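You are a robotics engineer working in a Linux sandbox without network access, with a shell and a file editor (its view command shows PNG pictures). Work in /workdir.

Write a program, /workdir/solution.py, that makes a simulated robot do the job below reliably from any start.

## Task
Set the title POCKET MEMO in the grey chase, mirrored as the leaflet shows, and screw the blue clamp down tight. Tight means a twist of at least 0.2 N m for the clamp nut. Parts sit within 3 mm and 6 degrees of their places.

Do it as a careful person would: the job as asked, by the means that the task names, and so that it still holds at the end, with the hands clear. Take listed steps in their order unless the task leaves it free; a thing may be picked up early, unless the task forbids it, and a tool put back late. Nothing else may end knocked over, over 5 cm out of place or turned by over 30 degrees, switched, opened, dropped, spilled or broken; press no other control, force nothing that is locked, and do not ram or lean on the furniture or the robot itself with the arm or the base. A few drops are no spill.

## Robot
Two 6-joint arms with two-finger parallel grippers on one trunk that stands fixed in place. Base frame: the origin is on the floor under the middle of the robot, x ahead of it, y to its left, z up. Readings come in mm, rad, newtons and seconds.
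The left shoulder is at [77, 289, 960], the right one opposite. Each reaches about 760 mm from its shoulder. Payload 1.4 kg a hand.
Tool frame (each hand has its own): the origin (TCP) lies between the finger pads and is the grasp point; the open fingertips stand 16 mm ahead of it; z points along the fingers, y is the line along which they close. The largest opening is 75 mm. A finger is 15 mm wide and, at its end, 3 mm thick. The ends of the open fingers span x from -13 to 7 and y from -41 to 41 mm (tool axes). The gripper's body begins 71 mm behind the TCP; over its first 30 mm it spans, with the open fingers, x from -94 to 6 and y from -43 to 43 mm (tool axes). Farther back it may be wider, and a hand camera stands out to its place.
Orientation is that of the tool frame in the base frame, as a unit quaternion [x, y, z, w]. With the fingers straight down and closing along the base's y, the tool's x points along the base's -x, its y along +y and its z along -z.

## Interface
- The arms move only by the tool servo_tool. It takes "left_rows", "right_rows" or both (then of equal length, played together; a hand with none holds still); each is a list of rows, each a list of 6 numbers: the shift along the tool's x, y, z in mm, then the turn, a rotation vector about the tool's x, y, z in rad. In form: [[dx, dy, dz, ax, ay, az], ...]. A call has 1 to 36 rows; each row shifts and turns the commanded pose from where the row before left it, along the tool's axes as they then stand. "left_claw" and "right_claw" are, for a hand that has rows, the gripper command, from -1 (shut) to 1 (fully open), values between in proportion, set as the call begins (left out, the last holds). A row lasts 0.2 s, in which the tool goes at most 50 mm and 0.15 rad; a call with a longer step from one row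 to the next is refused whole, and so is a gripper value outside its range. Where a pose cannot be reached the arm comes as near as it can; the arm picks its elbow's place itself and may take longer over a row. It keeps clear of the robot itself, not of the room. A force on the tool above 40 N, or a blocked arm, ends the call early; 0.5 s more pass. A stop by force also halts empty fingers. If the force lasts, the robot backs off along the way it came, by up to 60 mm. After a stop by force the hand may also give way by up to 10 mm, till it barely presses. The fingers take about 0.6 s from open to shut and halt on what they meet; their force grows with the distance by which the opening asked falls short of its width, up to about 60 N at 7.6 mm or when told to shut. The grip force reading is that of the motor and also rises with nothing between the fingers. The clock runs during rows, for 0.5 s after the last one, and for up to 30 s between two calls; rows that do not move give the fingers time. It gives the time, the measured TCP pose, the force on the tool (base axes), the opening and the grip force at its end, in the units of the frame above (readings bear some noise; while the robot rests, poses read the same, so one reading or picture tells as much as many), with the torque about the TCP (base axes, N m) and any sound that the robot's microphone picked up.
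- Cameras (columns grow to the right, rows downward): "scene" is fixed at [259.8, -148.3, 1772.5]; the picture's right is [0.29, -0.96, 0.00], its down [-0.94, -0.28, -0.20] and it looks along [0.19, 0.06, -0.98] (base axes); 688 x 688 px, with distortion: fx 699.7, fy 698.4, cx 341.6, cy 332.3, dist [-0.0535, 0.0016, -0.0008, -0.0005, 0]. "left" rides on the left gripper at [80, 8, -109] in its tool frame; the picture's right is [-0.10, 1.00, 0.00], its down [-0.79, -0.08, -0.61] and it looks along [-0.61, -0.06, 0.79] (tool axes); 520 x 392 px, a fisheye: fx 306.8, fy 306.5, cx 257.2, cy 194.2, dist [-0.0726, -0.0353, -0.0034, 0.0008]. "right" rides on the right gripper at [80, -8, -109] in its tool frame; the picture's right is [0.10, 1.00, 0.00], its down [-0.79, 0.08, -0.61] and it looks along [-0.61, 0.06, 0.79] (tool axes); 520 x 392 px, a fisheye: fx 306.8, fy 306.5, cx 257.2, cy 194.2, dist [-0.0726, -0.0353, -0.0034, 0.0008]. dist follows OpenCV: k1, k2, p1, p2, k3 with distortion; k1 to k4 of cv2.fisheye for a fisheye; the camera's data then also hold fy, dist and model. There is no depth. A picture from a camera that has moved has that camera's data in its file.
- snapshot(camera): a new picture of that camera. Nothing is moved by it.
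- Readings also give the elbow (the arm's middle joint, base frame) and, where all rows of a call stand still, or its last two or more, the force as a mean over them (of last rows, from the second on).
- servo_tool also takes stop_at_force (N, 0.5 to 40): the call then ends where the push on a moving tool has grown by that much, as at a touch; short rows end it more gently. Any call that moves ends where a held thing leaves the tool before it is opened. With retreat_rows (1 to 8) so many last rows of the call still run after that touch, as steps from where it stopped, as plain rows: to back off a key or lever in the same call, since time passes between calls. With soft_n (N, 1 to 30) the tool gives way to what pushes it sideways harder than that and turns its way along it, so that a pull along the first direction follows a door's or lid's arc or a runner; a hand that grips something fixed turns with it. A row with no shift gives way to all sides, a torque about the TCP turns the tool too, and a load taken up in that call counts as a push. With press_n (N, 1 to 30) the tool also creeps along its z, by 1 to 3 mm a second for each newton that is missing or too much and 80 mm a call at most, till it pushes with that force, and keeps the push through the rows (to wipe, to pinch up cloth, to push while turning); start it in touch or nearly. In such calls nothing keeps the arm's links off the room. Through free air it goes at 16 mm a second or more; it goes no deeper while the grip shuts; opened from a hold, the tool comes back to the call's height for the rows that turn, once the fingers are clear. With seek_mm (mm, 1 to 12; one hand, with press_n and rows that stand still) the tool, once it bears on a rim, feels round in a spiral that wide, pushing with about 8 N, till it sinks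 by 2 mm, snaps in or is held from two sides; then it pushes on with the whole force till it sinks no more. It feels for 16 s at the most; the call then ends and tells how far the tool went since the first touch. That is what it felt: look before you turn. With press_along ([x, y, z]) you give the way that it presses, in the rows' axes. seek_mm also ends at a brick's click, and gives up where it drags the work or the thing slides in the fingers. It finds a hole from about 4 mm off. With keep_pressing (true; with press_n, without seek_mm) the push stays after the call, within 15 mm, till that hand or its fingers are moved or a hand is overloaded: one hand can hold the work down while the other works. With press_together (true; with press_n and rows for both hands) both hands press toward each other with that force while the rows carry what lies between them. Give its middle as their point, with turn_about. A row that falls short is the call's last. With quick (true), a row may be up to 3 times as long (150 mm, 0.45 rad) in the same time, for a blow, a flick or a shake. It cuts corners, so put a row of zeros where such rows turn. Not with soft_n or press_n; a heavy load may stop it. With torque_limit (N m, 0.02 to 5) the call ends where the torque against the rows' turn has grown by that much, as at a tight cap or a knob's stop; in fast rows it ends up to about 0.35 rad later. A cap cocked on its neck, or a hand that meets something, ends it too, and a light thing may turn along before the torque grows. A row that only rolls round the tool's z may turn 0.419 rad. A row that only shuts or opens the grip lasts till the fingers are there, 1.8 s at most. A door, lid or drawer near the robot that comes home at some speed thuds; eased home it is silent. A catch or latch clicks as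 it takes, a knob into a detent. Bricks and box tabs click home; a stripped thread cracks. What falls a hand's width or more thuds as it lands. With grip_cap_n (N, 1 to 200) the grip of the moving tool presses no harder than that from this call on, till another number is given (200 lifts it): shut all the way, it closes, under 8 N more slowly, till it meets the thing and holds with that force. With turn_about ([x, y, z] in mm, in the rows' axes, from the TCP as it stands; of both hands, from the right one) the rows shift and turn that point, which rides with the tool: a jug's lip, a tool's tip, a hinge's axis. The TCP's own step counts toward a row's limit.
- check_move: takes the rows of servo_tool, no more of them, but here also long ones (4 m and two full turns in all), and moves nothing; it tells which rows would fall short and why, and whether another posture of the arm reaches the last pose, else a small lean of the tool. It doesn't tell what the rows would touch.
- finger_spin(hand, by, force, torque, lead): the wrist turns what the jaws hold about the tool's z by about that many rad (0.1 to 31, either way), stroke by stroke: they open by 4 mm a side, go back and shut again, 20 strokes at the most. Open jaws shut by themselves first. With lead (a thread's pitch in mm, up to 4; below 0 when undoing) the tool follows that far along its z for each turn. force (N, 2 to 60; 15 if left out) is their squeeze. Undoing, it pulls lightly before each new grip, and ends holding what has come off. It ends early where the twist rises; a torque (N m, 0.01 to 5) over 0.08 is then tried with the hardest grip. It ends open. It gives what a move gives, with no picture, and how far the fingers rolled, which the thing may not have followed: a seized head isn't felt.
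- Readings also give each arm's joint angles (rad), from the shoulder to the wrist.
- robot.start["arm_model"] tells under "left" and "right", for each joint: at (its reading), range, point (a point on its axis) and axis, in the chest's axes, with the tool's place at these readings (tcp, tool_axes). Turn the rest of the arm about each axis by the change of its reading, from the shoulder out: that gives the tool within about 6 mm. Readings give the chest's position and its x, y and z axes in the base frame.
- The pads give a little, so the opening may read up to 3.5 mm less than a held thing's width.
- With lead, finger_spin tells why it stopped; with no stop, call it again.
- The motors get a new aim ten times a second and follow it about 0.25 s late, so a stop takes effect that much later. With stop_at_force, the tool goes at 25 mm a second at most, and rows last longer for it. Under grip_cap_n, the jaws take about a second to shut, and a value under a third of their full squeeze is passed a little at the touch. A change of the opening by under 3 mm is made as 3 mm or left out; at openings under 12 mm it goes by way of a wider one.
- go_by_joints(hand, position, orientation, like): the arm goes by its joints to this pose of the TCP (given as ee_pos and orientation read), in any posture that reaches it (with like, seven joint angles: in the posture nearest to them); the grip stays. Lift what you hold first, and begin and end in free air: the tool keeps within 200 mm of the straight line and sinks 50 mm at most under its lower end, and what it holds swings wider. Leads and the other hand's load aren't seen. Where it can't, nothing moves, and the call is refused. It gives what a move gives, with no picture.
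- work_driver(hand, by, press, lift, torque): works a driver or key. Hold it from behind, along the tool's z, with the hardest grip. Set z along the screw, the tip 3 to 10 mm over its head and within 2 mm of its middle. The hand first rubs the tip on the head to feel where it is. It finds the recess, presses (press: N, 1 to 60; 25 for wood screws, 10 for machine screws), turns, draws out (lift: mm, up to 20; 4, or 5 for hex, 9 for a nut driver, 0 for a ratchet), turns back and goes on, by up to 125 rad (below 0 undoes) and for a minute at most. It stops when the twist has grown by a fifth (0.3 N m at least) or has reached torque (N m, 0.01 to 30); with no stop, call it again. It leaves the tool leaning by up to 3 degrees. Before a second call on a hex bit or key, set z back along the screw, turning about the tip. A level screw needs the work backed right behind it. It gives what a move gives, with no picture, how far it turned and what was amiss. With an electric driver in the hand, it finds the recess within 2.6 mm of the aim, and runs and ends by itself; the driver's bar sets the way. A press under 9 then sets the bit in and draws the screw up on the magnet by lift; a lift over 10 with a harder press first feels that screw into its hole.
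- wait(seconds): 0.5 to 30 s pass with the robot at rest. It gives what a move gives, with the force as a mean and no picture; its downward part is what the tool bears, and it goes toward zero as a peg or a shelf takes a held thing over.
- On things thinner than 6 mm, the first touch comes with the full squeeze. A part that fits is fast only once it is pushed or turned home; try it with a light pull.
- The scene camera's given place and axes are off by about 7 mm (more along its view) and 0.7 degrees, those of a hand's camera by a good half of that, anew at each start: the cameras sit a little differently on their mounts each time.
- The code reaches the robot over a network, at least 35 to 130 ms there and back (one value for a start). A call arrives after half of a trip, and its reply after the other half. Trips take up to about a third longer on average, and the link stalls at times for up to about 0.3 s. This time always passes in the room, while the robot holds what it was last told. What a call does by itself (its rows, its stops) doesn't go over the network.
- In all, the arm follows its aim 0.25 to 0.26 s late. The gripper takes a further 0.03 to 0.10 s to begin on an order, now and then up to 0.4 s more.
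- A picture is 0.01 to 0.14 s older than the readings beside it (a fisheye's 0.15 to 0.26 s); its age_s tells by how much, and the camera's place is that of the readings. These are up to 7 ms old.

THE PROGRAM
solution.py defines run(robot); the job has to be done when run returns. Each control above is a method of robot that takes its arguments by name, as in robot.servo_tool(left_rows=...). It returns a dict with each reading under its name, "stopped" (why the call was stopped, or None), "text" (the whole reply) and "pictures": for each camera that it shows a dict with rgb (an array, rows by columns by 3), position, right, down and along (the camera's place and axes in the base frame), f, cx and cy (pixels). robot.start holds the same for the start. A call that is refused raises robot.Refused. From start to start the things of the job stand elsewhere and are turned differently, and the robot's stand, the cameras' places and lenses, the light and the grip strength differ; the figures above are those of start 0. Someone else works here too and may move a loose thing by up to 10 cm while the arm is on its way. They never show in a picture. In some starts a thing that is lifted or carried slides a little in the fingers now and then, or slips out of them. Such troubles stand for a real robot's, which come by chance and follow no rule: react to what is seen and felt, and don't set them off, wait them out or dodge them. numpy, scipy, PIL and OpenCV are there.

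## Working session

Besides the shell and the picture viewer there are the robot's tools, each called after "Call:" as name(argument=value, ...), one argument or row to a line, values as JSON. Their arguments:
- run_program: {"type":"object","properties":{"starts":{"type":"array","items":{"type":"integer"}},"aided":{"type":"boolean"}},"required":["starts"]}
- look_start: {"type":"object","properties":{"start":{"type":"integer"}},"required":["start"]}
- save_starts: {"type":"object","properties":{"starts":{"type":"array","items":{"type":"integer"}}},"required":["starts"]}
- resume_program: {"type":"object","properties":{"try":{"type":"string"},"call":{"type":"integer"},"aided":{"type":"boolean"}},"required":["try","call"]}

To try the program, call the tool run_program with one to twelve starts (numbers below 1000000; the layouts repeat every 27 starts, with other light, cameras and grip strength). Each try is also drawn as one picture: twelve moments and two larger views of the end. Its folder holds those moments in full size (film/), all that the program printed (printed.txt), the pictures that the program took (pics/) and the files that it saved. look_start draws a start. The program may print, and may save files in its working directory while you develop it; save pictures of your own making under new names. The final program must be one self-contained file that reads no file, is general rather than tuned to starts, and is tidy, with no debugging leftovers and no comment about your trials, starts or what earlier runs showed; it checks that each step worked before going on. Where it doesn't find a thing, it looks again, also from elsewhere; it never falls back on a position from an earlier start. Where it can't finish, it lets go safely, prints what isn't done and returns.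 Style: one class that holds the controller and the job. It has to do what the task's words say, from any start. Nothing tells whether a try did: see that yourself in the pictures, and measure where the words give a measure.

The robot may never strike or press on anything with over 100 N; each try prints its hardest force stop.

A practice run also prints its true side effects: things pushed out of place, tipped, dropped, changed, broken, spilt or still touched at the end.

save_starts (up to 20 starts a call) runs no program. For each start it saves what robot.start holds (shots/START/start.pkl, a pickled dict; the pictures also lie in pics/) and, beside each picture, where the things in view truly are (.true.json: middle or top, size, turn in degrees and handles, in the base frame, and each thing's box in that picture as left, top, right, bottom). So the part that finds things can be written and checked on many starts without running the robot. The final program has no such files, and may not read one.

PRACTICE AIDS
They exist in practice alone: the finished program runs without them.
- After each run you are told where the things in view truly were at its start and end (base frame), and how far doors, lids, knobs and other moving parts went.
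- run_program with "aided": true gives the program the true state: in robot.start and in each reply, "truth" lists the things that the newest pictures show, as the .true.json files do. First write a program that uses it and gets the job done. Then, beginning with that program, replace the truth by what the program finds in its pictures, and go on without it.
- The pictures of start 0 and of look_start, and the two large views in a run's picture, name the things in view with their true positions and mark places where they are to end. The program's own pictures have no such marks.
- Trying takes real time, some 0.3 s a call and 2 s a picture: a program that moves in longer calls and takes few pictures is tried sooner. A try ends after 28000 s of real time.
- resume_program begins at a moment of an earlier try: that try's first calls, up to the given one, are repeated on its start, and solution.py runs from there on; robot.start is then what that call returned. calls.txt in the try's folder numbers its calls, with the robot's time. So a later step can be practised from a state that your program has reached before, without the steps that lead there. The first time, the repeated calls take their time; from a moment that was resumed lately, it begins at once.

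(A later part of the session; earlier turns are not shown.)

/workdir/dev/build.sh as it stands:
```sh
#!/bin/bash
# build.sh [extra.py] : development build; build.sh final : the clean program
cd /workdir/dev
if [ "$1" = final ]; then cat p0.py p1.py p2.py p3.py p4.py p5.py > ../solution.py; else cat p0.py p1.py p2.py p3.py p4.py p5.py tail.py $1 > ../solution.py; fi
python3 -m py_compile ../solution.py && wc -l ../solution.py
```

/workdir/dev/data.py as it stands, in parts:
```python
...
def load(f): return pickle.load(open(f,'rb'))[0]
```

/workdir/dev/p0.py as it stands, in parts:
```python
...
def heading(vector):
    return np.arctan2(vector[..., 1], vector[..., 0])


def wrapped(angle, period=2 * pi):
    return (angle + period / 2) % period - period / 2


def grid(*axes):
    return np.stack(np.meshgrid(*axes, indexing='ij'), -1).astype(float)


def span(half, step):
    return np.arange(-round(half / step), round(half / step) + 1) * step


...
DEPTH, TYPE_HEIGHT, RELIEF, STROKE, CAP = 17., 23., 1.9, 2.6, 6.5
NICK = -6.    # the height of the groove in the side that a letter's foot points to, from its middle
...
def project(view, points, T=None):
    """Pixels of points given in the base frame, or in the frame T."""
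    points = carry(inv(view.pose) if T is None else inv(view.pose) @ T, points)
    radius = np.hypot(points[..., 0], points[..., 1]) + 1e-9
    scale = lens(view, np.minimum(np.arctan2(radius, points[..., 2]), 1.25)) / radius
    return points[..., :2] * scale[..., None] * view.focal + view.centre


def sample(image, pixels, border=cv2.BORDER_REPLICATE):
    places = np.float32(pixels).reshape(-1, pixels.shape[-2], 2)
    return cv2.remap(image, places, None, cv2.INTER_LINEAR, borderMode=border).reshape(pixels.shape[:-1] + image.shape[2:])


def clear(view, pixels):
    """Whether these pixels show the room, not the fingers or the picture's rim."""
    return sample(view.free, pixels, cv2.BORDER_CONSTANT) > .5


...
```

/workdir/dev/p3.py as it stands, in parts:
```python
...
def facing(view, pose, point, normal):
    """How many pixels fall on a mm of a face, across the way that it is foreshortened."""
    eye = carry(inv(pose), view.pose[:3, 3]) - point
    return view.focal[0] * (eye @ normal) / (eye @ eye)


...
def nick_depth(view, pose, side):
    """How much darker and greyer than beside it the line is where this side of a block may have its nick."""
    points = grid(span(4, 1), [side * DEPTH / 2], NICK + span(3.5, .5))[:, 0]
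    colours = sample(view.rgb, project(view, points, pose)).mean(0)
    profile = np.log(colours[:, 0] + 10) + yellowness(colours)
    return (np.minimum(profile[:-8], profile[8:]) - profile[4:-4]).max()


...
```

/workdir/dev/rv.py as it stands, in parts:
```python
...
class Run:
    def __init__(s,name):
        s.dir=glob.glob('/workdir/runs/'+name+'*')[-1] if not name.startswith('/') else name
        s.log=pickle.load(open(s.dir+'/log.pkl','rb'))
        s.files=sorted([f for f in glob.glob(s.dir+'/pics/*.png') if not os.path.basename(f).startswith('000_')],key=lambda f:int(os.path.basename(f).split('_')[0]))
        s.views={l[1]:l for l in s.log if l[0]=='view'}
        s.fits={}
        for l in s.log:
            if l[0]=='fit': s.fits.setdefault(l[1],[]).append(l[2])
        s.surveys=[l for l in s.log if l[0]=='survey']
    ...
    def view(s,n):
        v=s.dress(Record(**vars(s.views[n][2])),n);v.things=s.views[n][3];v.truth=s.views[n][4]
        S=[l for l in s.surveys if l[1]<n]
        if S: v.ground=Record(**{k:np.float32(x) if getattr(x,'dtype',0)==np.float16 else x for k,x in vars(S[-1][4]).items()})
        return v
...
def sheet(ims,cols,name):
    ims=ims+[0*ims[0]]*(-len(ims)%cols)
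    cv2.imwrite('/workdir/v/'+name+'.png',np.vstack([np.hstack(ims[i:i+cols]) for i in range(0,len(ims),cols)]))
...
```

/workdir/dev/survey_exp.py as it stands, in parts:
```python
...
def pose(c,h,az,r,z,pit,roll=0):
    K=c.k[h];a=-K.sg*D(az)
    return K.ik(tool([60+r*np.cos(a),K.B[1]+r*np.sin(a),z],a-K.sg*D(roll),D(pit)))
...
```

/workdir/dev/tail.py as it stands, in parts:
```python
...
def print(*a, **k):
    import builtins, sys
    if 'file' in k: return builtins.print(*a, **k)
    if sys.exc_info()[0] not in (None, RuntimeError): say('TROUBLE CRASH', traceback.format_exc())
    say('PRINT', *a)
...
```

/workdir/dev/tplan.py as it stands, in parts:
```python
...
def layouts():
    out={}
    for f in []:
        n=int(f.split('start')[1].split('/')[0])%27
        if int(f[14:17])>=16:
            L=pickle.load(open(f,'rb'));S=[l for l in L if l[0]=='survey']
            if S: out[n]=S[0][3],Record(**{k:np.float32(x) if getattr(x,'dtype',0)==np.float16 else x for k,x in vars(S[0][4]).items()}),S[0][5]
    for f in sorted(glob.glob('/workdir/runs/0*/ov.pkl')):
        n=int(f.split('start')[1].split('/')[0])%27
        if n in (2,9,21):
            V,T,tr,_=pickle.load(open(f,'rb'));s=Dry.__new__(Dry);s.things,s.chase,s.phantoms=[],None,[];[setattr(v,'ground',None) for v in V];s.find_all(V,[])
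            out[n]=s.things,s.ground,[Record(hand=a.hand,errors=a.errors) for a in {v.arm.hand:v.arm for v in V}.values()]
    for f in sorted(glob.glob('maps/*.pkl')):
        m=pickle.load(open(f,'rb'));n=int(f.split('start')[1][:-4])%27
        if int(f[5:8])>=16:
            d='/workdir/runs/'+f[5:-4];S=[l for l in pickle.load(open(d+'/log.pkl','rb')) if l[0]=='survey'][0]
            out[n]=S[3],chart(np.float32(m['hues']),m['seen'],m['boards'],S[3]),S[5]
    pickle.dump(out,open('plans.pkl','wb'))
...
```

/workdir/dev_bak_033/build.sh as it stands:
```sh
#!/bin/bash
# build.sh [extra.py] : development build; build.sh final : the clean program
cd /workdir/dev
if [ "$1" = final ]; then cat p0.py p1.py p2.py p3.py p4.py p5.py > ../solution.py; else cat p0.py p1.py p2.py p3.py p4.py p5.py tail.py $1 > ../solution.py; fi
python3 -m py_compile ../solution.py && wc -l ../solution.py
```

View /workdir/runs/040_start257/film.png

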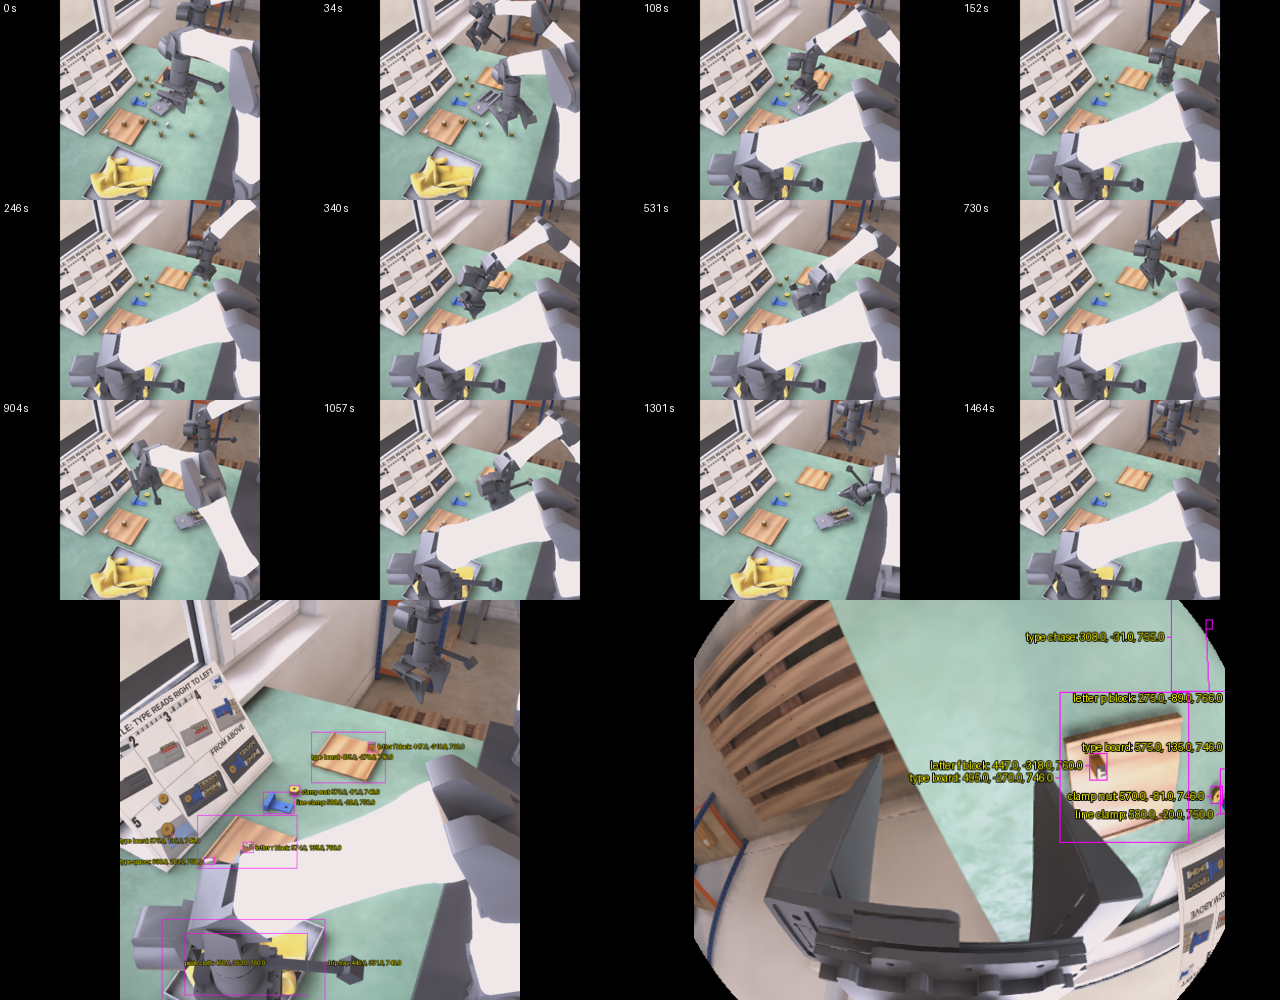

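```bash
cd /workdir/runs/040_start257; python3 - <<'E'
import glob,json,os,numpy as np
F=sorted(glob.glob('pics/*.json'),key=lambda f:int(os.path.basename(f).split('_')[0]))
for f in F:
    n=int(os.path.basename(f).split('_')[0])
    if n>700 and 'true' not in f:
        j=json.load(open(f));print(os.path.basename(f)[:-5],np.round(j['position']).tolist(),np.round(j['along'],2).tolist(),end=' | ')
E
echo; sed -n '760,1091p' calls.txt | awk '{printf "%s:%s ", $1,substr($4,1,2)}'
```

```text
701_left [334.0, 99.0, 960.0] [0.4, -0.54, -0.74] | 702_right [399.0, -336.0, 964.0] [0.67, 0.12, -0.73] | 705_left [388.0, 84.0, 943.0] [0.52, -0.6, -0.61] | 706_right [348.0, -330.0, 998.0] [0.54, 0.11, -0.84] | 711_left [438.0, 94.0, 923.0] [0.64, -0.61, -0.47] | 712_right [249.0, -324.0, 1003.0] [0.46, 0.1, -0.88] | 715_left [519.0, 176.0, 956.0] [-0.34, -0.51, -0.79] | 716_right [405.0, -192.0, 969.0] [0.24, -0.56, -0.79] | 722_left [532.0, 97.0, 823.0] [0.64, 0.76, -0.14] | 725_left [532.0, 92.0, 785.0] [0.61, 0.78, -0.14] | 729_left [537.0, 95.0, 783.0] [0.59, 0.8, -0.14] | 733_left [534.0, 94.0, 787.0] [0.6, 0.79, -0.14] | 737_left [533.0, 94.0, 824.0] [0.6, 0.79, -0.14] | 742_left [314.0, -174.0, 937.0] [0.01, 0.07, -1.0] | 752_left [317.0, -169.0, 936.0] [0.01, 0.07, -1.0] | 762_left [315.0, -172.0, 934.0] [0.01, 0.07, -1.0] | 773_left [316.0, -170.0, 933.0] [0.01, 0.07, -1.0] | 783_left [317.0, -171.0, 932.0] [0.01, 0.07, -1.0] | 793_left [530.0, 98.0, 823.0] [0.64, 0.76, -0.14] | 800_left [533.0, 99.0, 817.0] [0.64, 0.76, -0.12] | 806_right [281.0, -72.0, 934.0] [0.36, 0.5, -0.79] | 810_right [329.0, -102.0, 932.0] [-0.11, 0.63, -0.77] | 814_right [238.0, -29.0, 938.0] [0.59, 0.09, -0.81] | 818_left [496.0, 358.0, 921.0] [0.88, -0.04, -0.46] | 819_right [216.0, -175.0, 1001.0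] [0.27, 0.38, -0.89] | 823_left [461.0, 355.0, 945.0] [0.8, -0.04, -0.6] | 824_right [296.0, -115.0, 994.0] [0.34, 0.41, -0.85] | 828_left [407.0, 346.0, 963.0] [0.68, -0.04, -0.73] | 829_right [345.0, -97.0, 961.0] [0.46, 0.49, -0.74] | 833_left [356.0, 340.0, 995.0] [0.54, -0.04, -0.84] | 834_right [401.0, -82.0, 943.0] [0.58, 0.54, -0.61] | 838_left [257.0, 329.0, 1001.0] [0.46, -0.04, -0.89] | 839_right [450.0, -97.0, 924.0] [0.7, 0.54, -0.47] | 842_left [423.0, 205.0, 967.0] [0.17, 0.58, -0.79] | 843_right [531.0, -188.0, 960.0] [-0.29, 0.54, -0.79] | 846_left [215.0, 173.0, 1001.0] [0.28, -0.38, -0.88] | 847_right [499.0, -357.0, 924.0] [0.89, 0.04, -0.45] | 851_left [296.0, 115.0, 994.0] [0.34, -0.42, -0.84] | 852_right [460.0, -354.0, 946.0] [0.79, 0.03, -0.61] | 857_left [346.0, 99.0, 961.0] [0.46, -0.48, -0.74] | 858_right [409.0, -347.0, 964.0] [0.68, 0.04, -0.73] | 862_left [403.0, 84.0, 943.0] [0.58, -0.54, -0.61] | 863_right [359.0, -341.0, 997.0] [0.54, 0.04, -0.84] | 866_left [451.0, 100.0, 923.0] [0.7, -0.53, -0.47] | 867_right [258.0, -330.0, 1001.0] [0.47, 0.05, -0.88] | 870_left [531.0, 193.0, 959.0] [-0.27, -0.55, -0.79] | 871_right [424.0, -207.0, 969.0] [0.18, -0.58, -0.79] | 877_left [525.0, 106.0, 822.0] [0.7, 0.69, -0.14] | 881_left [521.0, 108.0, 784.0] [0.71, 0.69, -0.14] | 886_left [518.0, 108.0, 783.0] [0.72, 0.67, -0.14] | 891_left [522.0, 113.0, 788.0] [0.74, 0.66, -0.13] | 895_left [522.0, 114.0, 826.0] [0.74, 0.66, -0.14] | 899_left [310.0, -174.0, 934.0] [0.01, 0.07, -1.0] | 909_left [312.0, -171.0, 936.0] [0.01, 0.06, -1.0] | 919_left [312.0, -173.0, 936.0] [0.02, 0.07, -1.0] | 929_left [312.0, -172.0, 936.0] [0.02, 0.07, -1.0] | 940_left [314.0, -173.0, 936.0] [0.02, 0.07, -1.0] | 950_left [314.0, -171.0, 934.0] [0.02, 0.07, -1.0] |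 960_left [313.0, -173.0, 934.0] [0.02, 0.07, -1.0] | 970_left [312.0, -171.0, 934.0] [0.02, 0.07, -1.0] | 980_left [313.0, -171.0, 934.0] [0.02, 0.07, -1.0] | 990_left [313.0, -172.0, 935.0] [0.02, 0.07, -1.0] | 1000_left [313.0, -172.0, 934.0] [0.02, 0.07, -1.0] | 1011_left [313.0, -172.0, 934.0] [0.02, 0.07, -1.0] | 1021_left [312.0, -173.0, 934.0] [0.02, 0.07, -1.0] | 1031_left [313.0, -171.0, 934.0] [0.02, 0.07, -1.0] | 1041_left [313.0, -173.0, 935.0] [0.02, 0.06, -1.0] | 1051_left [313.0, -172.0, 934.0] [0.02, 0.07, -1.0] | 1061_left [313.0, -171.0, 934.0] [0.02, 0.06, -1.0] | 1072_left [313.0, -173.0, 934.0] [0.02, 0.07, -1.0] | 1082_left [313.0, -172.0, 934.0] [0.02, 0.07, -1.0] | 1092_left [313.0, -171.0, 932.0] [0.02, 0.07, -1.0] | 1102_left [313.0, -172.0, 932.0] [0.02, 0.07, -1.0] | 1112_left [313.0, -172.0, 930.0] [0.02, 0.07, -1.0] | 1122_left [313.0, -173.0, 933.0] [0.02, 0.07, -1.0] | 1132_left [313.0, -172.0, 933.0] [0.02, 0.06, -1.0] | 1144_left [526.0, 108.0, 825.0] [0.7, 0.7, -0.14] | 1151_left [528.0, 104.0, 822.0] [0.71, 0.69, -0.12] | 
760:se 761:se 762:wa 763:sn 764:sn 765:se 766:wa 767:wa 768:sn 769:sn 770:se 771:wa 772:wa 773:sn 774:sn 775:se 776:wa 777:wa 778:sn 779:sn 780:se 781:wa 782:wa 783:sn 784:sn 785:se 786:wa 787:sn 788:sn 789:se 790:wa 791:sn 792:sn 793:se 794:wa 795:wa 796:sn 797:sn 798:se 799:wa 800:wa 801:sn 802:sn 803:se 804:wa 805:wa 806:sn 807:sn 808:se 809:wa 810:sn 811:sn 812:se 813:wa 814:sn 815:sn 816:se 817:se 818:go 819:wa 820:wa 821:sn 822:se 823:wa 824:wa 825:sn 826:se 827:se 828:wa 829:sn 830:se 831:se 832:wa 833:wa 834:sn 835:se 836:se 837:wa 838:sn 839:se 840:go 841:wa 842:sn 843:se 844:go 845:go 846:go 847:go 848:se 849:se 850:go 851:wa 852:sn 853:se 854:go 855:go 856:go 857:go 858:se 859:se 860:go 861:wa 862:sn 863:se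 864:go 865:go 866:go 867:go 868:se 869:se 870:go 871:wa 872:sn 873:se 874:go 875:go 876:go 877:go 878:se 879:se 880:go 881:wa 882:sn 883:se 884:go 885:go 886:go 887:go 888:se 889:se 890:go 891:wa 892:sn 893:se 894:go 895:go 896:go 897:go 898:se 899:se 900:go 901:wa 902:sn 903:se 904:go 905:go 906:go 907:go 908:se 909:se 910:go 911:wa 912:sn 913:se 914:go 915:go 916:go 917:go 918:se 919:se 920:go 921:wa 922:sn 923:se 924:go 925:go 926:go 927:go 928:se 929:se 930:go 931:wa 932:sn 933:se 934:go 935:go 936:go 937:go 938:se 939:se 940:go 941:wa 942:sn 943:se 944:go 945:go 946:go 947:go 948:se 949:se 950:go 951:wa 952:sn 953:se 954:go 955:go 956:go 957:go 958:se 959:se 960:go 961:wa 962:sn 963:se 964:go 965:go 966:go 967:go 968:se 969:se 970:go 971:wa 972:sn 973:se 974:go 975:go 976:go 977:go 978:se 979:se 980:go 981:wa 982:sn 983:se 984:go 985:go 986:go 987:go 988:se 989:se 990:go 991:wa 992:sn 993:se 994:go 995:go 996:go 997:go 998:se 999:se 1000:go 1001:wa 1002:sn 1003:se 1004:go 1005:go 1006:go 1007:go 1008:se 1009:se 1010:go 1011:wa 1012:sn 1013:se 1014:go 1015:go 1016:go 1017:go 1018:se 1019:se 1020:go 1021:wa 1022:sn 1023:se 1024:go 1025:go 1026:go 1027:go 1028:se 1029:se 1030:go 1031:wa 1032:sn 1033:se 1034:go 1035:go 1036:go 1037:go 1038:se 1039:se 1040:go 1041:wa 1042:sn 1043:se 1044:go 1045:go 1046:go 1047:go 1048:se 1049:se 1050:go 1051:wa 1052:sn 1053:se 1054:go 1055:go 1056:go 1057:go 1058:se 1059:se 1060:go 1061:wa 1062:sn 1063:se 1064:go 1065:go 1066:go 1067:go 1068:se 1069:se 1070:go 1071:wa 1072:sn 1073:se 1074:go 1075:go 1076:go 1077:go 1078:se 1079:se 1080:se 1081:go 1082:wa 1083:sn 1084:se 1085:se 1086:se 1087:se 1088:se 1089:wa 1090:sn 1091:se 
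```

```bash
cd /workdir/dev; ./build.sh; cat s; cat d
```

```text
2319 ../solution.py
#!/bin/bash
# s RUN : one line of troubles a start
for d in /workdir/runs/$1_*; do echo -n "== ${d##*_start}: "; grep "TROUBLE\|FAULT\|END\|rake\|PRINT The\|PRINT Not" $d/dev.txt | cut -c1-110 | sed -E 's/ lastfit.*//; s/^ *[0-9]+ //; s/ +/ /g; s/TROUBLE //; s/ \[array.*//; s/stopped in (row [0-9]+).*left the tool.*/SLIP \1/; s/PRINT The title.*/OK/; s/ the / /g' | tr '\n' ';' | cut -c1-${W:-900}; echo; done
#!/bin/bash
# d run start [from-pic [to-pic]] : dev log without survey lists and tracebacks
f=$(ls -d /workdir/runs/$1*_start$2)/dev.txt
awk -v a=${3:-0} -v b=${4:-9999} '/^ *[0-9]+ p[0-9]+/{n=substr($2,2)+0; if(n>=a&&n<=b) print}' $f | grep -v Traceback | sed -E 's/(find_all).*( call [0-9]+)/\1\2/; s/^ +//; s/ +/ /g; s/T:(letter|type|line|clamp) /T:/' | cut -c1-${W:-170}
```

Call:
run_program(
  starts=[257,258,259,260],
  aided=true,
)

```text
start 257: the program ran to its end; ended at 1671 s after 1071 calls; force stops 0; side effects: none; picture: runs/041_start257/film.png
truly, at the start (base frame, mm): type chase middle [462.0, -72.0, 755.0], turned -105.0 degrees; letter p block middle [380.0, -115.0, 752.0], turned 74.0 degrees; letter o block middle [639.0, -135.0, 752.0], turned -101.0 degrees; letter c block middle [307.0, -149.0, 752.0], turned -137.0 degrees; letter k block middle [462.0, 65.0, 752.0], turned 53.0 degrees; letter e block middle [288.0, 59.0, 752.0], turned 112.0 degrees; letter t block middle [409.0, 111.0, 752.0], turned -137.0 degrees; type spacer middle [619.0, 204.0, 758.0], turned -5.0 degrees; letter m block middle [578.0, -154.0, 752.0], turned -137.0 degrees; letter e block middle [351.0, -192.0, 752.0], turned 23.0 degrees;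 letter m block middle [632.0, -198.0, 752.0], turned 88.0 degrees; letter o block middle [512.0, 90.0, 760.0], turned -107.0 degrees; type spacer middle [402.0, 54.0, 750.0], turned -24.0 degrees; line clamp middle [580.0, -20.0, 750.0], turned 6.0 degrees; clamp nut middle [570.0, -81.0, 746.0], turned -46.0 degrees; letter f block middle [447.0, -318.0, 760.0], turned -90.0 degrees
truly, at the end (base frame, mm): type chase middle [309.0, -31.0, 755.0], turned -133.0 degrees; letter p block middle [276.0, -89.0, 766.0], turned -133.0 degrees; letter c block middle [294.0, -70.0, 766.0], turned -134.0 degrees; letter k block middle [303.0, -60.0, 766.0], turned -134.0 degrees; letter e block middle [270.0, -49.0, 766.0], turned -134.0 degrees; letter t block middle [320.0, -42.0, 766.0], turned -134.0 degrees; type spacer middle [298.0, -19.0, 764.0], turned 46.0 degrees; letter m block middle [260.0, -59.0, 766.0], turned -134.0 degrees; letter e block middle [311.0, -51.0, 766.0], turned -134.0 degrees; letter m block middle [279.0, -39.0, 766.0], turned -134.0 degrees; letter o block middle [285.0, -80.0, 766.0], turned -134.0 degrees; type spacer middle [252.0, -68.0, 764.0], turned -133.0 degrees; line clamp middle [335.0, -3.0, 764.0], turned -134.0 degrees; clamp nut middle [347.0, 10.0, 765.0], turned 123.0 degrees; paste cloth middle [450.0, 353.0, 760.0], its own corners [[384.0, 374.0, 745.0], [372.0, 259.0, 745.0], [479.0, 269.0, 746.0], [527.0, 389.0, 747.0]], 40% lying open; letter f block middle [447.0, -318.0, 760.0], turned -90.0 degrees

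start 258: the program ran to its end; ended at 1576 s after 1010 calls; force stops 0; side effects: none; picture: runs/041_start258/film.png
truly, at the start (base frame, mm): type chase middle [465.0, -33.0, 755.0], turned -93.0 degrees; letter p block middle [348.0, 47.0, 752.0], turned 57.0 degrees; letter o block middle [564.0, 77.0, 752.0], turned -13.0 degrees; letter c block middle [588.0, -114.0, 752.0], turned -65.0 degrees; letter k block middle [610.0, 68.0, 752.0], turned 143.0 degrees; letter e block middle [535.0, -82.0, 752.0], turned 179.0 degrees; letter t block middle [460.0, 273.0, 748.0], turned 8.0 degrees; type spacer middle [642.0, -56.0, 750.0], turned 31.0 degrees; letter m block middle [328.0, 208.0, 752.0], turned -71.0 degrees; letter e block middle [475.0, -258.0, 760.0], turned -50.0 degrees; letter m block middle [311.0, -89.0, 752.0], turned 143.0 degrees; letter o block middle [360.0, 135.0, 752.0], turned -154.0 degrees; type spacer middle [381.0, -27.0, 750.0], turned 36.0 degrees; line clamp middle [564.0, -23.0, 750.0], turned -171.0 degrees; clamp nut middle [556.0, -214.0, 746.0], turned 157.0 degrees; type board middle [417.0, -244.0, 746.0], turned -74.0 degrees
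truly, at the end (base frame, mm): type chase middle [370.0, -117.0, 755.0], turned -161.0 degrees; letter p block middle [313.0, -153.0, 766.0], turned -161.0 degrees; letter o block middle [354.0, -105.0, 766.0], turned -161.0 degrees; letter c block middle [338.0, -144.0, 766.0], turned -161.0 degrees; letter k block middle [351.0, -140.0, 766.0], turned -161.0 degrees; letter e block middle [327.0, -115.0, 766.0], turned -161.0 degrees; letter t block middle [374.0, -132.0, 766.0], turned -161.0 degrees; type spacer middle [365.0, -102.0, 764.0], turned 20.0 degrees; letter m block middle [340.0, -110.0, 766.0], turned -161.0 degrees; letter e block middle [363.0, -136.0, 766.0], turned -161.0 degrees; letter m block middle [314.0, -120.0, 766.0], turned -161.0 degrees; letter o block middle [326.0, -149.0, 766.0], turned 19.0 degrees; type spacer middle [302.0, -124.0, 764.0], turned 19.0 degrees; line clamp middle [406.0, -104.0, 764.0], turned -161.0 degrees; clamp nut middle [423.0, -98.0, 765.0], turned 45.0 degrees; paste cloth middle [450.0, 403.0, 760.0], its own corners [[384.0, 424.0, 745.0], [372.0, 309.0, 745.0], [479.0, 319.0, 746.0], [527.0, 439.0, 747.0]], 40% lying open

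start 259: the program ran to its end; ended at 1590 s after 1028 calls; force stops 0; side effects: none; picture: runs/041_start259/film.png
truly, at the start (base frame, mm): type chase middle [423.0, -14.0, 755.0], turned -7.0 degrees; letter p block middle [455.0, -360.0, 760.0], turned -122.0 degrees; letter o block middle [573.0, -240.0, 752.0], turned -113.0 degrees; letter c block middle [576.0, -323.0, 752.0], turned 38.0 degrees; letter k block middle [592.0, -42.0, 752.0], turned -178.0 degrees; letter e block middle [620.0, 83.0, 752.0], turned 76.0 degrees; letter t block middle [429.0, 196.0, 760.0], turned 99.0 degrees; type spacer middle [406.0, -233.0, 758.0], turned -53.0 degrees; letter m block middle [388.0, -96.0, 752.0], turned -51.0 degrees; letter e block middle [667.0, -207.0, 752.0], turned 19.0 degrees; letter m block middle [335.0, -157.0, 752.0], turned 105.0 degrees; letter o block middle [646.0, -1.0, 752.0], turned 153.0 degrees; type spacer middle [538.0, -14.0, 750.0], turned -169.0 degrees; line clamp middle [452.0, -133.0, 750.0], turned -63.0 degrees; clamp nut middle [524.0, -172.0, 746.0], turned 59.0 degrees; letter f block middle [402.0, -349.0, 760.0], turned -98.0 degrees
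truly, at the end (base frame, mm): type chase middle [318.0, 63.0, 755.0], turned 138.0 degrees; letter p block middle [259.0, 95.0, 766.0], turned 138.0 degrees; letter o block middle [268.0, 86.0, 766.0], turned 138.0 degrees; letter c block middle [279.0, 78.0, 766.0], turned 138.0 degrees; letter k block middle [288.0, 68.0, 766.0], turned 137.0 degrees; letter e block middle [297.0, 60.0, 766.0], turned 137.0 degrees; letter t block middle [306.0, 52.0, 766.0], turned 137.0 degrees; type spacer middle [279.0, 119.0, 764.0], turned -42.0 degrees; letter m block middle [309.0, 92.0, 766.0], turned 138.0 degrees; letter e block middle [299.0, 102.0, 766.0], turned 138.0 degrees; letter m block middle [289.0, 111.0, 766.0], turned 138.0 degrees; letter o block middle [320.0, 82.0, 766.0], turned 138.0 degrees; type spacer middle [329.0, 75.0, 764.0], turned 137.0 degrees; line clamp middle [347.0, 38.0, 764.0], turned 138.0 degrees; clamp nut middle [359.0, 26.0, 765.0], turned 109.0 degrees; letter f block middle [402.0, -349.0, 760.0], turned -98.0 degrees

start 260: the program ran to its end; ended at 1542 s after 984 calls; force stops 0; side effects: none; picture: runs/041_start260/film.png
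truly, at the start (base frame, mm): type chase middle [427.0, 24.0, 755.0], turned 121.0 degrees; letter p block middle [654.0, -155.0, 752.0], turned 2.0 degrees; letter o block middle [539.0, -266.0, 752.0], turned -81.0 degrees; letter c block middle [544.0, -115.0, 760.0], turned -92.0 degrees; letter k block middle [608.0, 146.0, 752.0], turned -59.0 degrees; letter e block middle [438.0, -150.0, 760.0], turned 173.0 degrees; letter t block middle [324.0, -90.0, 752.0], turned -43.0 degrees; type spacer middle [275.0, 177.0, 750.0], turned -164.0 degrees; letter m block middle [596.0, 182.0, 752.0], turned 5.0 degrees; letter e block middle [305.0, 121.0, 752.0], turned -2.0 degrees; letter m block middle [505.0, -94.0, 760.0], turned -134.0 degrees; letter o block middle [551.0, 128.0, 747.0], turned 115.0 degrees; type spacer middle [352.0, -145.0, 750.0], turned 81.0 degrees; line clamp middle [581.0, 70.0, 750.0], turned 125.0 degrees; clamp nut middle [589.0, -259.0, 746.0], turned -45.0 degrees; eraser middle [270.0, 583.0, 754.0], turned -90.0 degrees
truly, at the end (base frame, mm): type chase middle [307.0, 34.0, 755.0], turned 145.0 degrees; letter p block middle [245.0, 59.0, 766.0], turned 144.0 degrees; letter o block middle [255.0, 51.0, 766.0], turned 144.0 degrees; letter c block middle [266.0, 44.0, 766.0], turned 144.0 degrees; letter k block middle [277.0, 36.0, 766.0], turned 144.0 degrees; letter e block middle [284.0, 70.0, 766.0], turned 144.0 degrees; letter t block middle [297.0, 22.0, 766.0], turned 144.0 degrees; type spacer middle [262.0, 86.0, 764.0], turned 144.0 degrees; letter m block middle [295.0, 62.0, 766.0], turned 144.0 degrees; letter e block middle [287.0, 29.0, 766.0], turned 144.0 degrees; letter m block middle [272.0,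 78.0, 766.0], turned 144.0 degrees; letter o block middle [307.0, 53.0, 766.0], turned 144.0 degrees; type spacer middle [317.0, 47.0, 764.0], turned 144.0 degrees; line clamp middle [338.0, 12.0, 764.0], turned 144.0 degrees; clamp nut middle [353.0, 1.0, 765.0], turned 60.0 degrees; paste cloth middle [450.0, 453.0, 760.0], its own corners [[384.0, 474.0, 745.0], [372.0, 359.0, 745.0], [479.0, 369.0, 746.0], [527.0, 489.0, 747.0]], 40% lying open
```

```bash
cd /workdir/dev; cp ../final_038.py ../solution.py; ./s 041; grep -n "nick side" ../runs/041_start258/dev.txt; grep -n "SAYS" ../runs/041_start257/dev.txt | cut -c1-330 | head -20
```

```text
== 257: p128 O is not where it was;p168 a place is out of reach;p252 OK;p252 END real 1404 s cpu 117 calls 1071;

== 258: p089 block is not where it was;p228 OK;p228 END real 1312 s cpu 92 calls 1010;

== 259: p125 M is not where it was;p231 OK;p231 END real 1347 s cpu 105 calls 1028;

== 260: p213 OK;p213 END real 1293 s cpu 67 calls 984;

61:  230 p044  nick side 1 depth 0.020 detail 1.24
63:  234 p045  nick side 1 depth 0.047 detail 1.24
372:  971 p166  nick side 1 depth -0.116 detail 1.77
481: 1243 p221  SAYS servo_tool {'press_n': 4, 'seek_mm': 5} the right tool went since the first touch: [4.1, -5.1, -0.1]
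494: 1273 p224  SAYS servo_tool {'press_n': 4, 'seek_mm': 5} the right tool went since the first touch: [0.3, 0.3, 0.8]
530: 1354 p236  SAYS servo_tool {'press_n': 4, 'seek_mm': 5} the right tool went since the first touch: [-0.3, -0.2, -0.3]
600: 1642 p251   SAYS servo_tool {'torque_limit': 0.6} stopped in row 20 (right hand): the held thing left the tool; the commanded pose is now the measured one
```

```bash
cd /workdir/dev; ./d 041 258 42 47; ./d 041 258 165 167; python3 rv.py 041_start258 44 45 166 -p -k 6 -s 80 -c 3; ./d 041 257 164 172
```

```text
203 p042 check_grip 0.69/75 w15.7 at [ 4.5 0. 16.3] pitch 0.0 T:p [ 0.9 -2.4 -1.8] y-161 t1
203 p042 track chase 0.50/362 (369.2 -113.2 751.9 y-161.0 t0.5) T:cha [ 0.8 -3.8 3.1] y-161 t0
203 p042 sight [-14.2 14.5 47.9|0.0 -1.0 -0.1]
205 p042 glide miss [-0.5 -0.6 0.2|-0.0 0.0 -0.1] load 0.4
205 p042 steer to [-15. 11.8 15.5] lack [0.7 0.4 0.2]
208 p042 glide miss [-0.5 -3.8 -1.0|-0.3 0.6 0.1] load 0.4
208 p042 steer to [ 3. 19.3 15.5] lack [ 1.9 3.5 -1. ]
212 p042 glide miss [-5.0 -0.9 -2.8|-0.1 1.3 -0.1] load 0.4
212 p042 steer to [68.1 15.8 13.5] lack [ 5.4 -0.8 -2.6]
216 p042 glide miss [-1.0 0.9 -4.1|0.1 0.4 -0.2] load 0.4
216 p042 steer to [66.1 15.8 11.5] lack [ 0.8 -1.3 -4.1]
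220 p042 glide miss [0.8 0.4 0.9|0.1 -0.2 0.0]
221 p043 track chase 0.46/284 (370.1 -114.0 752.7 y-160.6 t0.4) T:cha [-0.1 -3. 2.3] y-161 t0
221 p043 track P 0.57/101 (314.5 -150.4 764.6 y-161.2 t0.3) T:p [-0.5 -2.6 1.4] y-161 t0
221 p043 confirm P OFF [-0.6 -0.0 0.1|0.0 0.0 0.0]
221 p043 fill O ======== call 148
230 p044 track O 0.57/126 (356.7 137.5 751.3 y25.4 t0.2) T:o [ 3.3 -2.5 0.7] y-154 t0
230 p044 nick side 1 depth 0.020 detail 1.24
234 p045 track O 0.54/124 (358.3 137.2 751.5 y25.8 t0.5) T:o [ 1.7 -2.2 0.5] y-154 t0
234 p045 nick side 1 depth 0.047 detail 1.24
234 p045 take O left (358.3 137.2 751.5 y25.8 t0.5) tool (358.0 137.7 766.3 y115.8 t3.0) open 36 cost 1.3 call 157
240 p046 track O 0.62/126 (357.5 137.2 751.4 y26.0 t0.2) T:o [ 2.5 -2.2 0.6] y-154 t0
242 p046 glide miss [4.5 -3.0 2.2|-0.5 -0.8 -0.2]
243 p047 track O 0.56/126 (358.2 136.9 751.3 y25.8 t0.1) T:o [ 1.8 -1.9 0.7] y-154 t0
245 p047 glide miss [0.6 -0.3 1.5|-0.2 -0.4 -0.0]
247 p047 glide miss [0.4 -0.1 0.3|-0.1 -0.0 -0.2]
961 p165 track chase 0.49/1191 (368.7 -113.5 753.9 y-160.8 t0.6) T:cha [ 1.3 -3.5 1.1] y-161 t0
961 p165 track M 0.60/118 (340.0 -107.2 765.8 y-161.2 t0.5) T:m [-0. -3.8 0.2] y-161 t0
961 p165 confirm M OFF [-1.2 0.3 0.3|0.0 0.0 0.0]
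961 p165 fill O ======== call 669
971 p166 track O 0.49/124 (560.5 80.8 751.1 y-12.0 t0.2) T:o [ 3.5 -3.8 0.9] y-13 t0
971 p166 nick side 1 depth -0.116 detail 1.77
971 p166 take O left (560.5 80.8 751.1 y-12.0 t0.2) tool (554.7 82.1 766.1 y168.0 t33.0) open 38 cost 2.0 call 674
977 p167 track O 0.68/126 (560.7 81.2 751.3 y-12.5 t0.3) T:o [ 3.3 -4.2 0.7] y-13 t0
979 p167 glide miss [-0.3 -0.1 0.9|0.1 0.2 0.1]
931 p164 track O 0.69/125 (325.8 -194.3 751.2 y-88.5 t0.2) T:o [ 0.2 -0.7 0.8] y-90 t0
934 p164 glide miss [0.8 0.1 0.8|0.0 -0.0 0.0] load 0.4
935 p165 check_grip 0.70/83 w15.9 at [ 2.6 0.1 19.2] pitch -0.5 T:o [ 0.5 -1.6 -0.3] y-90 t0
940 p166 check_grip 0.69/83 w15.9 at [ 1.8 0.3 20.7] pitch -0.8 T:o [ 0.3 -1.8 1.3] y-135 t0
940 p166 track chase 0.36/1078 (307.5 -29.6 753.4 y-133.4 t0.3) T:cha [ 1.5 -1.4 1.6] y-133 t0
940 p166 sight [-15.1 -9.5 45.3|-0.2 -0.9 -0.5]
943 p166 glide miss [-1.8 0.2 -0.1|-0.4 0.2 0.4] load 0.4
943 p166 steer to [-16. -11.8 15.5] lack [ 1.2 -1.4 -0.1]
946 p166 glide miss [-4.6 0.4 1.1|0.1 0.9 0.4] load 0.4
946 p166 steer to [ 2. -19.3 15.5] lack [ 3. -3.9 1.1]
947 p166 glide miss [-3.6 -3.0 0.9|-0.3 0.9 0.3] load 0.4
947 p166 steer to [ 14.1 -15.8 13.5] lack [ 4.9 -0.7 0.9]
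951 p166 glide miss [-1.9 -0.7 -0.1|0.1 0.6 -0.1] load 0.4
951 p166 steer to [ 12.1 -15.8 11.5] lack [ 2. -1.1 -0.1]
955 p166 glide miss [0.1 0.4 0.3|0.2 -0.1 -0.1]
956 p167 track chase 0.39/1317 (307.8 -30.5 753.4 y-133.7 t0.4) T:cha [ 1.2 -0.5 1.6] y-133 t0
956 p167 track O 0.64/107 (289.9 -26.7 765.0 y-132.3 t0.4) T:o [ 0.1 -1.3 1. ] y-133 t0
956 p167 confirm O OFF [-1.6 0.3 0.2|0.0 0.0 0.0]
956 p167 fill spacer ======== call 681
956 p167 take spacer left (620.4 204.4 757.6 y-15.6 t89.7) tool (614.4 197.1 773.8 y50.4 t39.0) open 31 cost 6.4 call 681
969 p168 track spacer 0.56/42 (617.7 204.1 756.4 y-4.9 t89.9) T:spa [ 1.3 -0.1 1.6] y-5 t0
969 p168 TROUBLE a place is out of reach lastfit 0.56/42
969 p168 PRINT Looking again: a place is out of reach
974 p168 glide miss [0.6 -0.1 4.1|-0.2 -0.4 -0.0]
```

View /workdir/v/r.png

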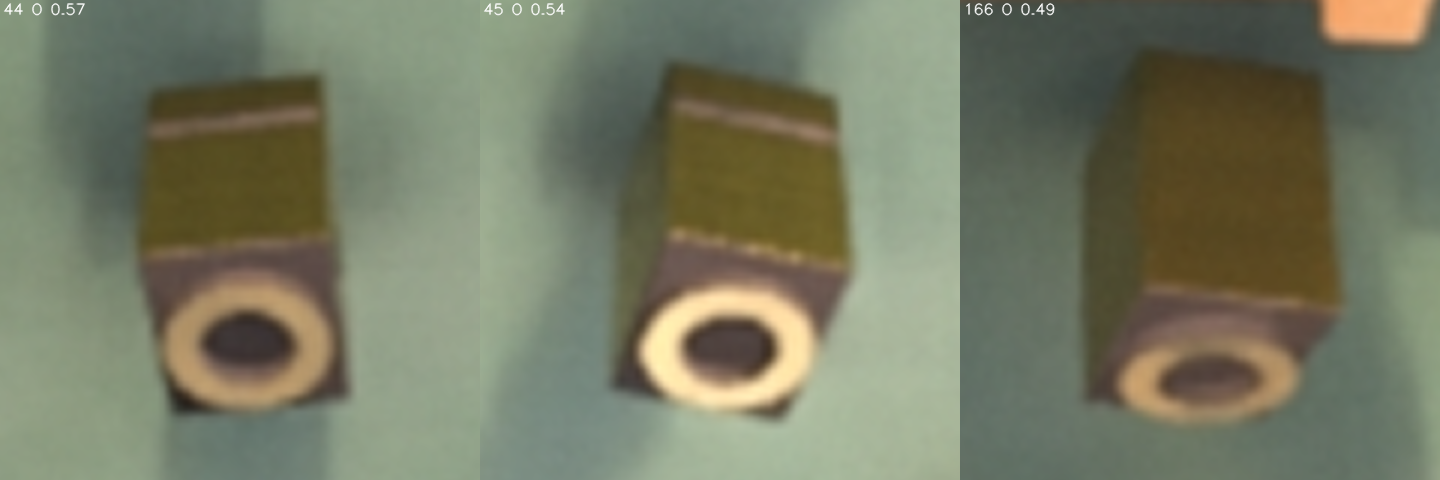

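```bash
cd /workdir/dev; cat > nk1.py <<'E'
from rv import *
out=[]
for d in sorted(glob.glob('/workdir/runs/0*')):
    if not os.path.exists(d+'/log.pkl') or not os.path.exists(d+'/dev.txt'): continue
    L=[re.match(r' *\d+ p(\d+) +nick side (-?1)',l) for l in open(d+'/dev.txt')];L=[(int(m[1]),int(m[2])) for m in L if m]
    if not L: continue
    try: R=Run(d)
    except Exception as e: print(d,e);continue
    for n,side in L:
        try:
            v=R.view(n);f=[f for f in R.fits[n] if f.kind=='O'][-1]
        except Exception as e: continue
        c=[t for t in v.truth or [] if 'centre' in t and t['name'].startswith('letter o') and norm(np.array(t['centre'][:2])-f.pose[:2,3])<12]
        if not c or c[0]['tilt']>5: continue
        same=abs(wrapped(np.degrees(heading(f.pose[:3,0]))-c[0]['yaw'],360))<90
        has=(side<0)==same
        pts=grid(span(8,.5),[side*DEPTH/2],span(13,.25))[:,0]
        out.append((os.path.basename(d),n,has,sample(v.rgb,project(v,pts,f.pose)),nick_depth(v,f.pose,side),facing(v,f.pose,(0,side*8.5,-6),side*Y),clear(v,project(v,pts,f.pose))))
pickle.dump(out,open('nicks.pkl','wb'));print(len(out),sum(o[2] for o in out))
E
time python3 nk1.py
cat > nk2.py <<'E'
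from rv import *
D=pickle.load(open('nicks.pkl','rb'))
H=np.array([d[2] for d in D]);z=span(13,.25);x=span(8,.5)
def prof(d,half=4): return np.log(np.float32(d[3])[abs(x)<=half].mean(0)+10)
def m_old(d): return d[4]
def m_abs(d,w=8,reach=1.5):
    p=prof(d);i=np.flatnonzero(abs(z-NICK)<=reach);a,b=p[i-w]-p[i],p[i+w]-p[i]
    return np.sqrt(np.maximum((a*b).sum(1),0)).max()
def m_min(d,w=8,reach=1.5):
    p=prof(d);i=np.flatnonzero(abs(z-NICK)<=reach);a,b=p[i-w]-p[i],p[i+w]-p[i]
    return norm(np.median([a,b,0*a],0),axis=1).max()
def m_hue(d,w=8,reach=1.5):
    p=prof(d)@(1,0,-1);i=np.flatnonzero(abs(z-NICK)<=reach);return np.minimum(p[i-w]-p[i],p[i+w]-p[i]).max()
for m in (m_old,m_abs,m_min,m_hue):
    s=np.array([m(d) for d in D]);print(m.__name__,'nick low',np.sort(s[H])[:8],'plain high',np.sort(s[~H])[-8:])
s=np.array([m_min(d) for d in D]);o=[i for i in np.argsort(s) if H[i]][:12]+[i for i in np.argsort(-s) if not H[i]][:12]
ims=[]
for i in o:
    im=cv2.resize(np.ascontiguousarray(D[i][3].transpose(1,0,2)[::-1,:,::-1]),(130,210));cv2.putText(im,'%d %.2f'%(H[i],s[i]),(2,14),0,.5,(255,255,255));cv2.putText(im,D[i][0][:3]+'/'+D[i][0][9:]+' %d'%D[i][1],(2,30),0,.4,(255,255,255));ims.append(im)
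sheet(ims,12,'r')
E
python3 nk2.py
```

```text
145 82
m_old nick low [0.02 0.05 0.1  0.21 0.24 0.25 0.25 0.26] plain high [-0.05 -0.04 -0.04 -0.04 -0.03 -0.03 -0.02  0.01]
m_abs nick low [0.17 0.18 0.19 0.19 0.2  0.22 0.23 0.23] plain high [0.01 0.02 0.02 0.02 0.03 0.03 0.04 0.07]
m_min nick low [0.13 0.14 0.14 0.16 0.17 0.17 0.18 0.18] plain high [0.04 0.04 0.05 0.05 0.05 0.05 0.05 0.05]
m_hue nick low [0.01 0.04 0.08 0.08 0.08 0.08 0.09 0.09] plain high [0.   0.   0.   0.   0.01 0.02 0.02 0.03]
real	0m16.763s
user	0m8.915s
sys	0m1.667s
```

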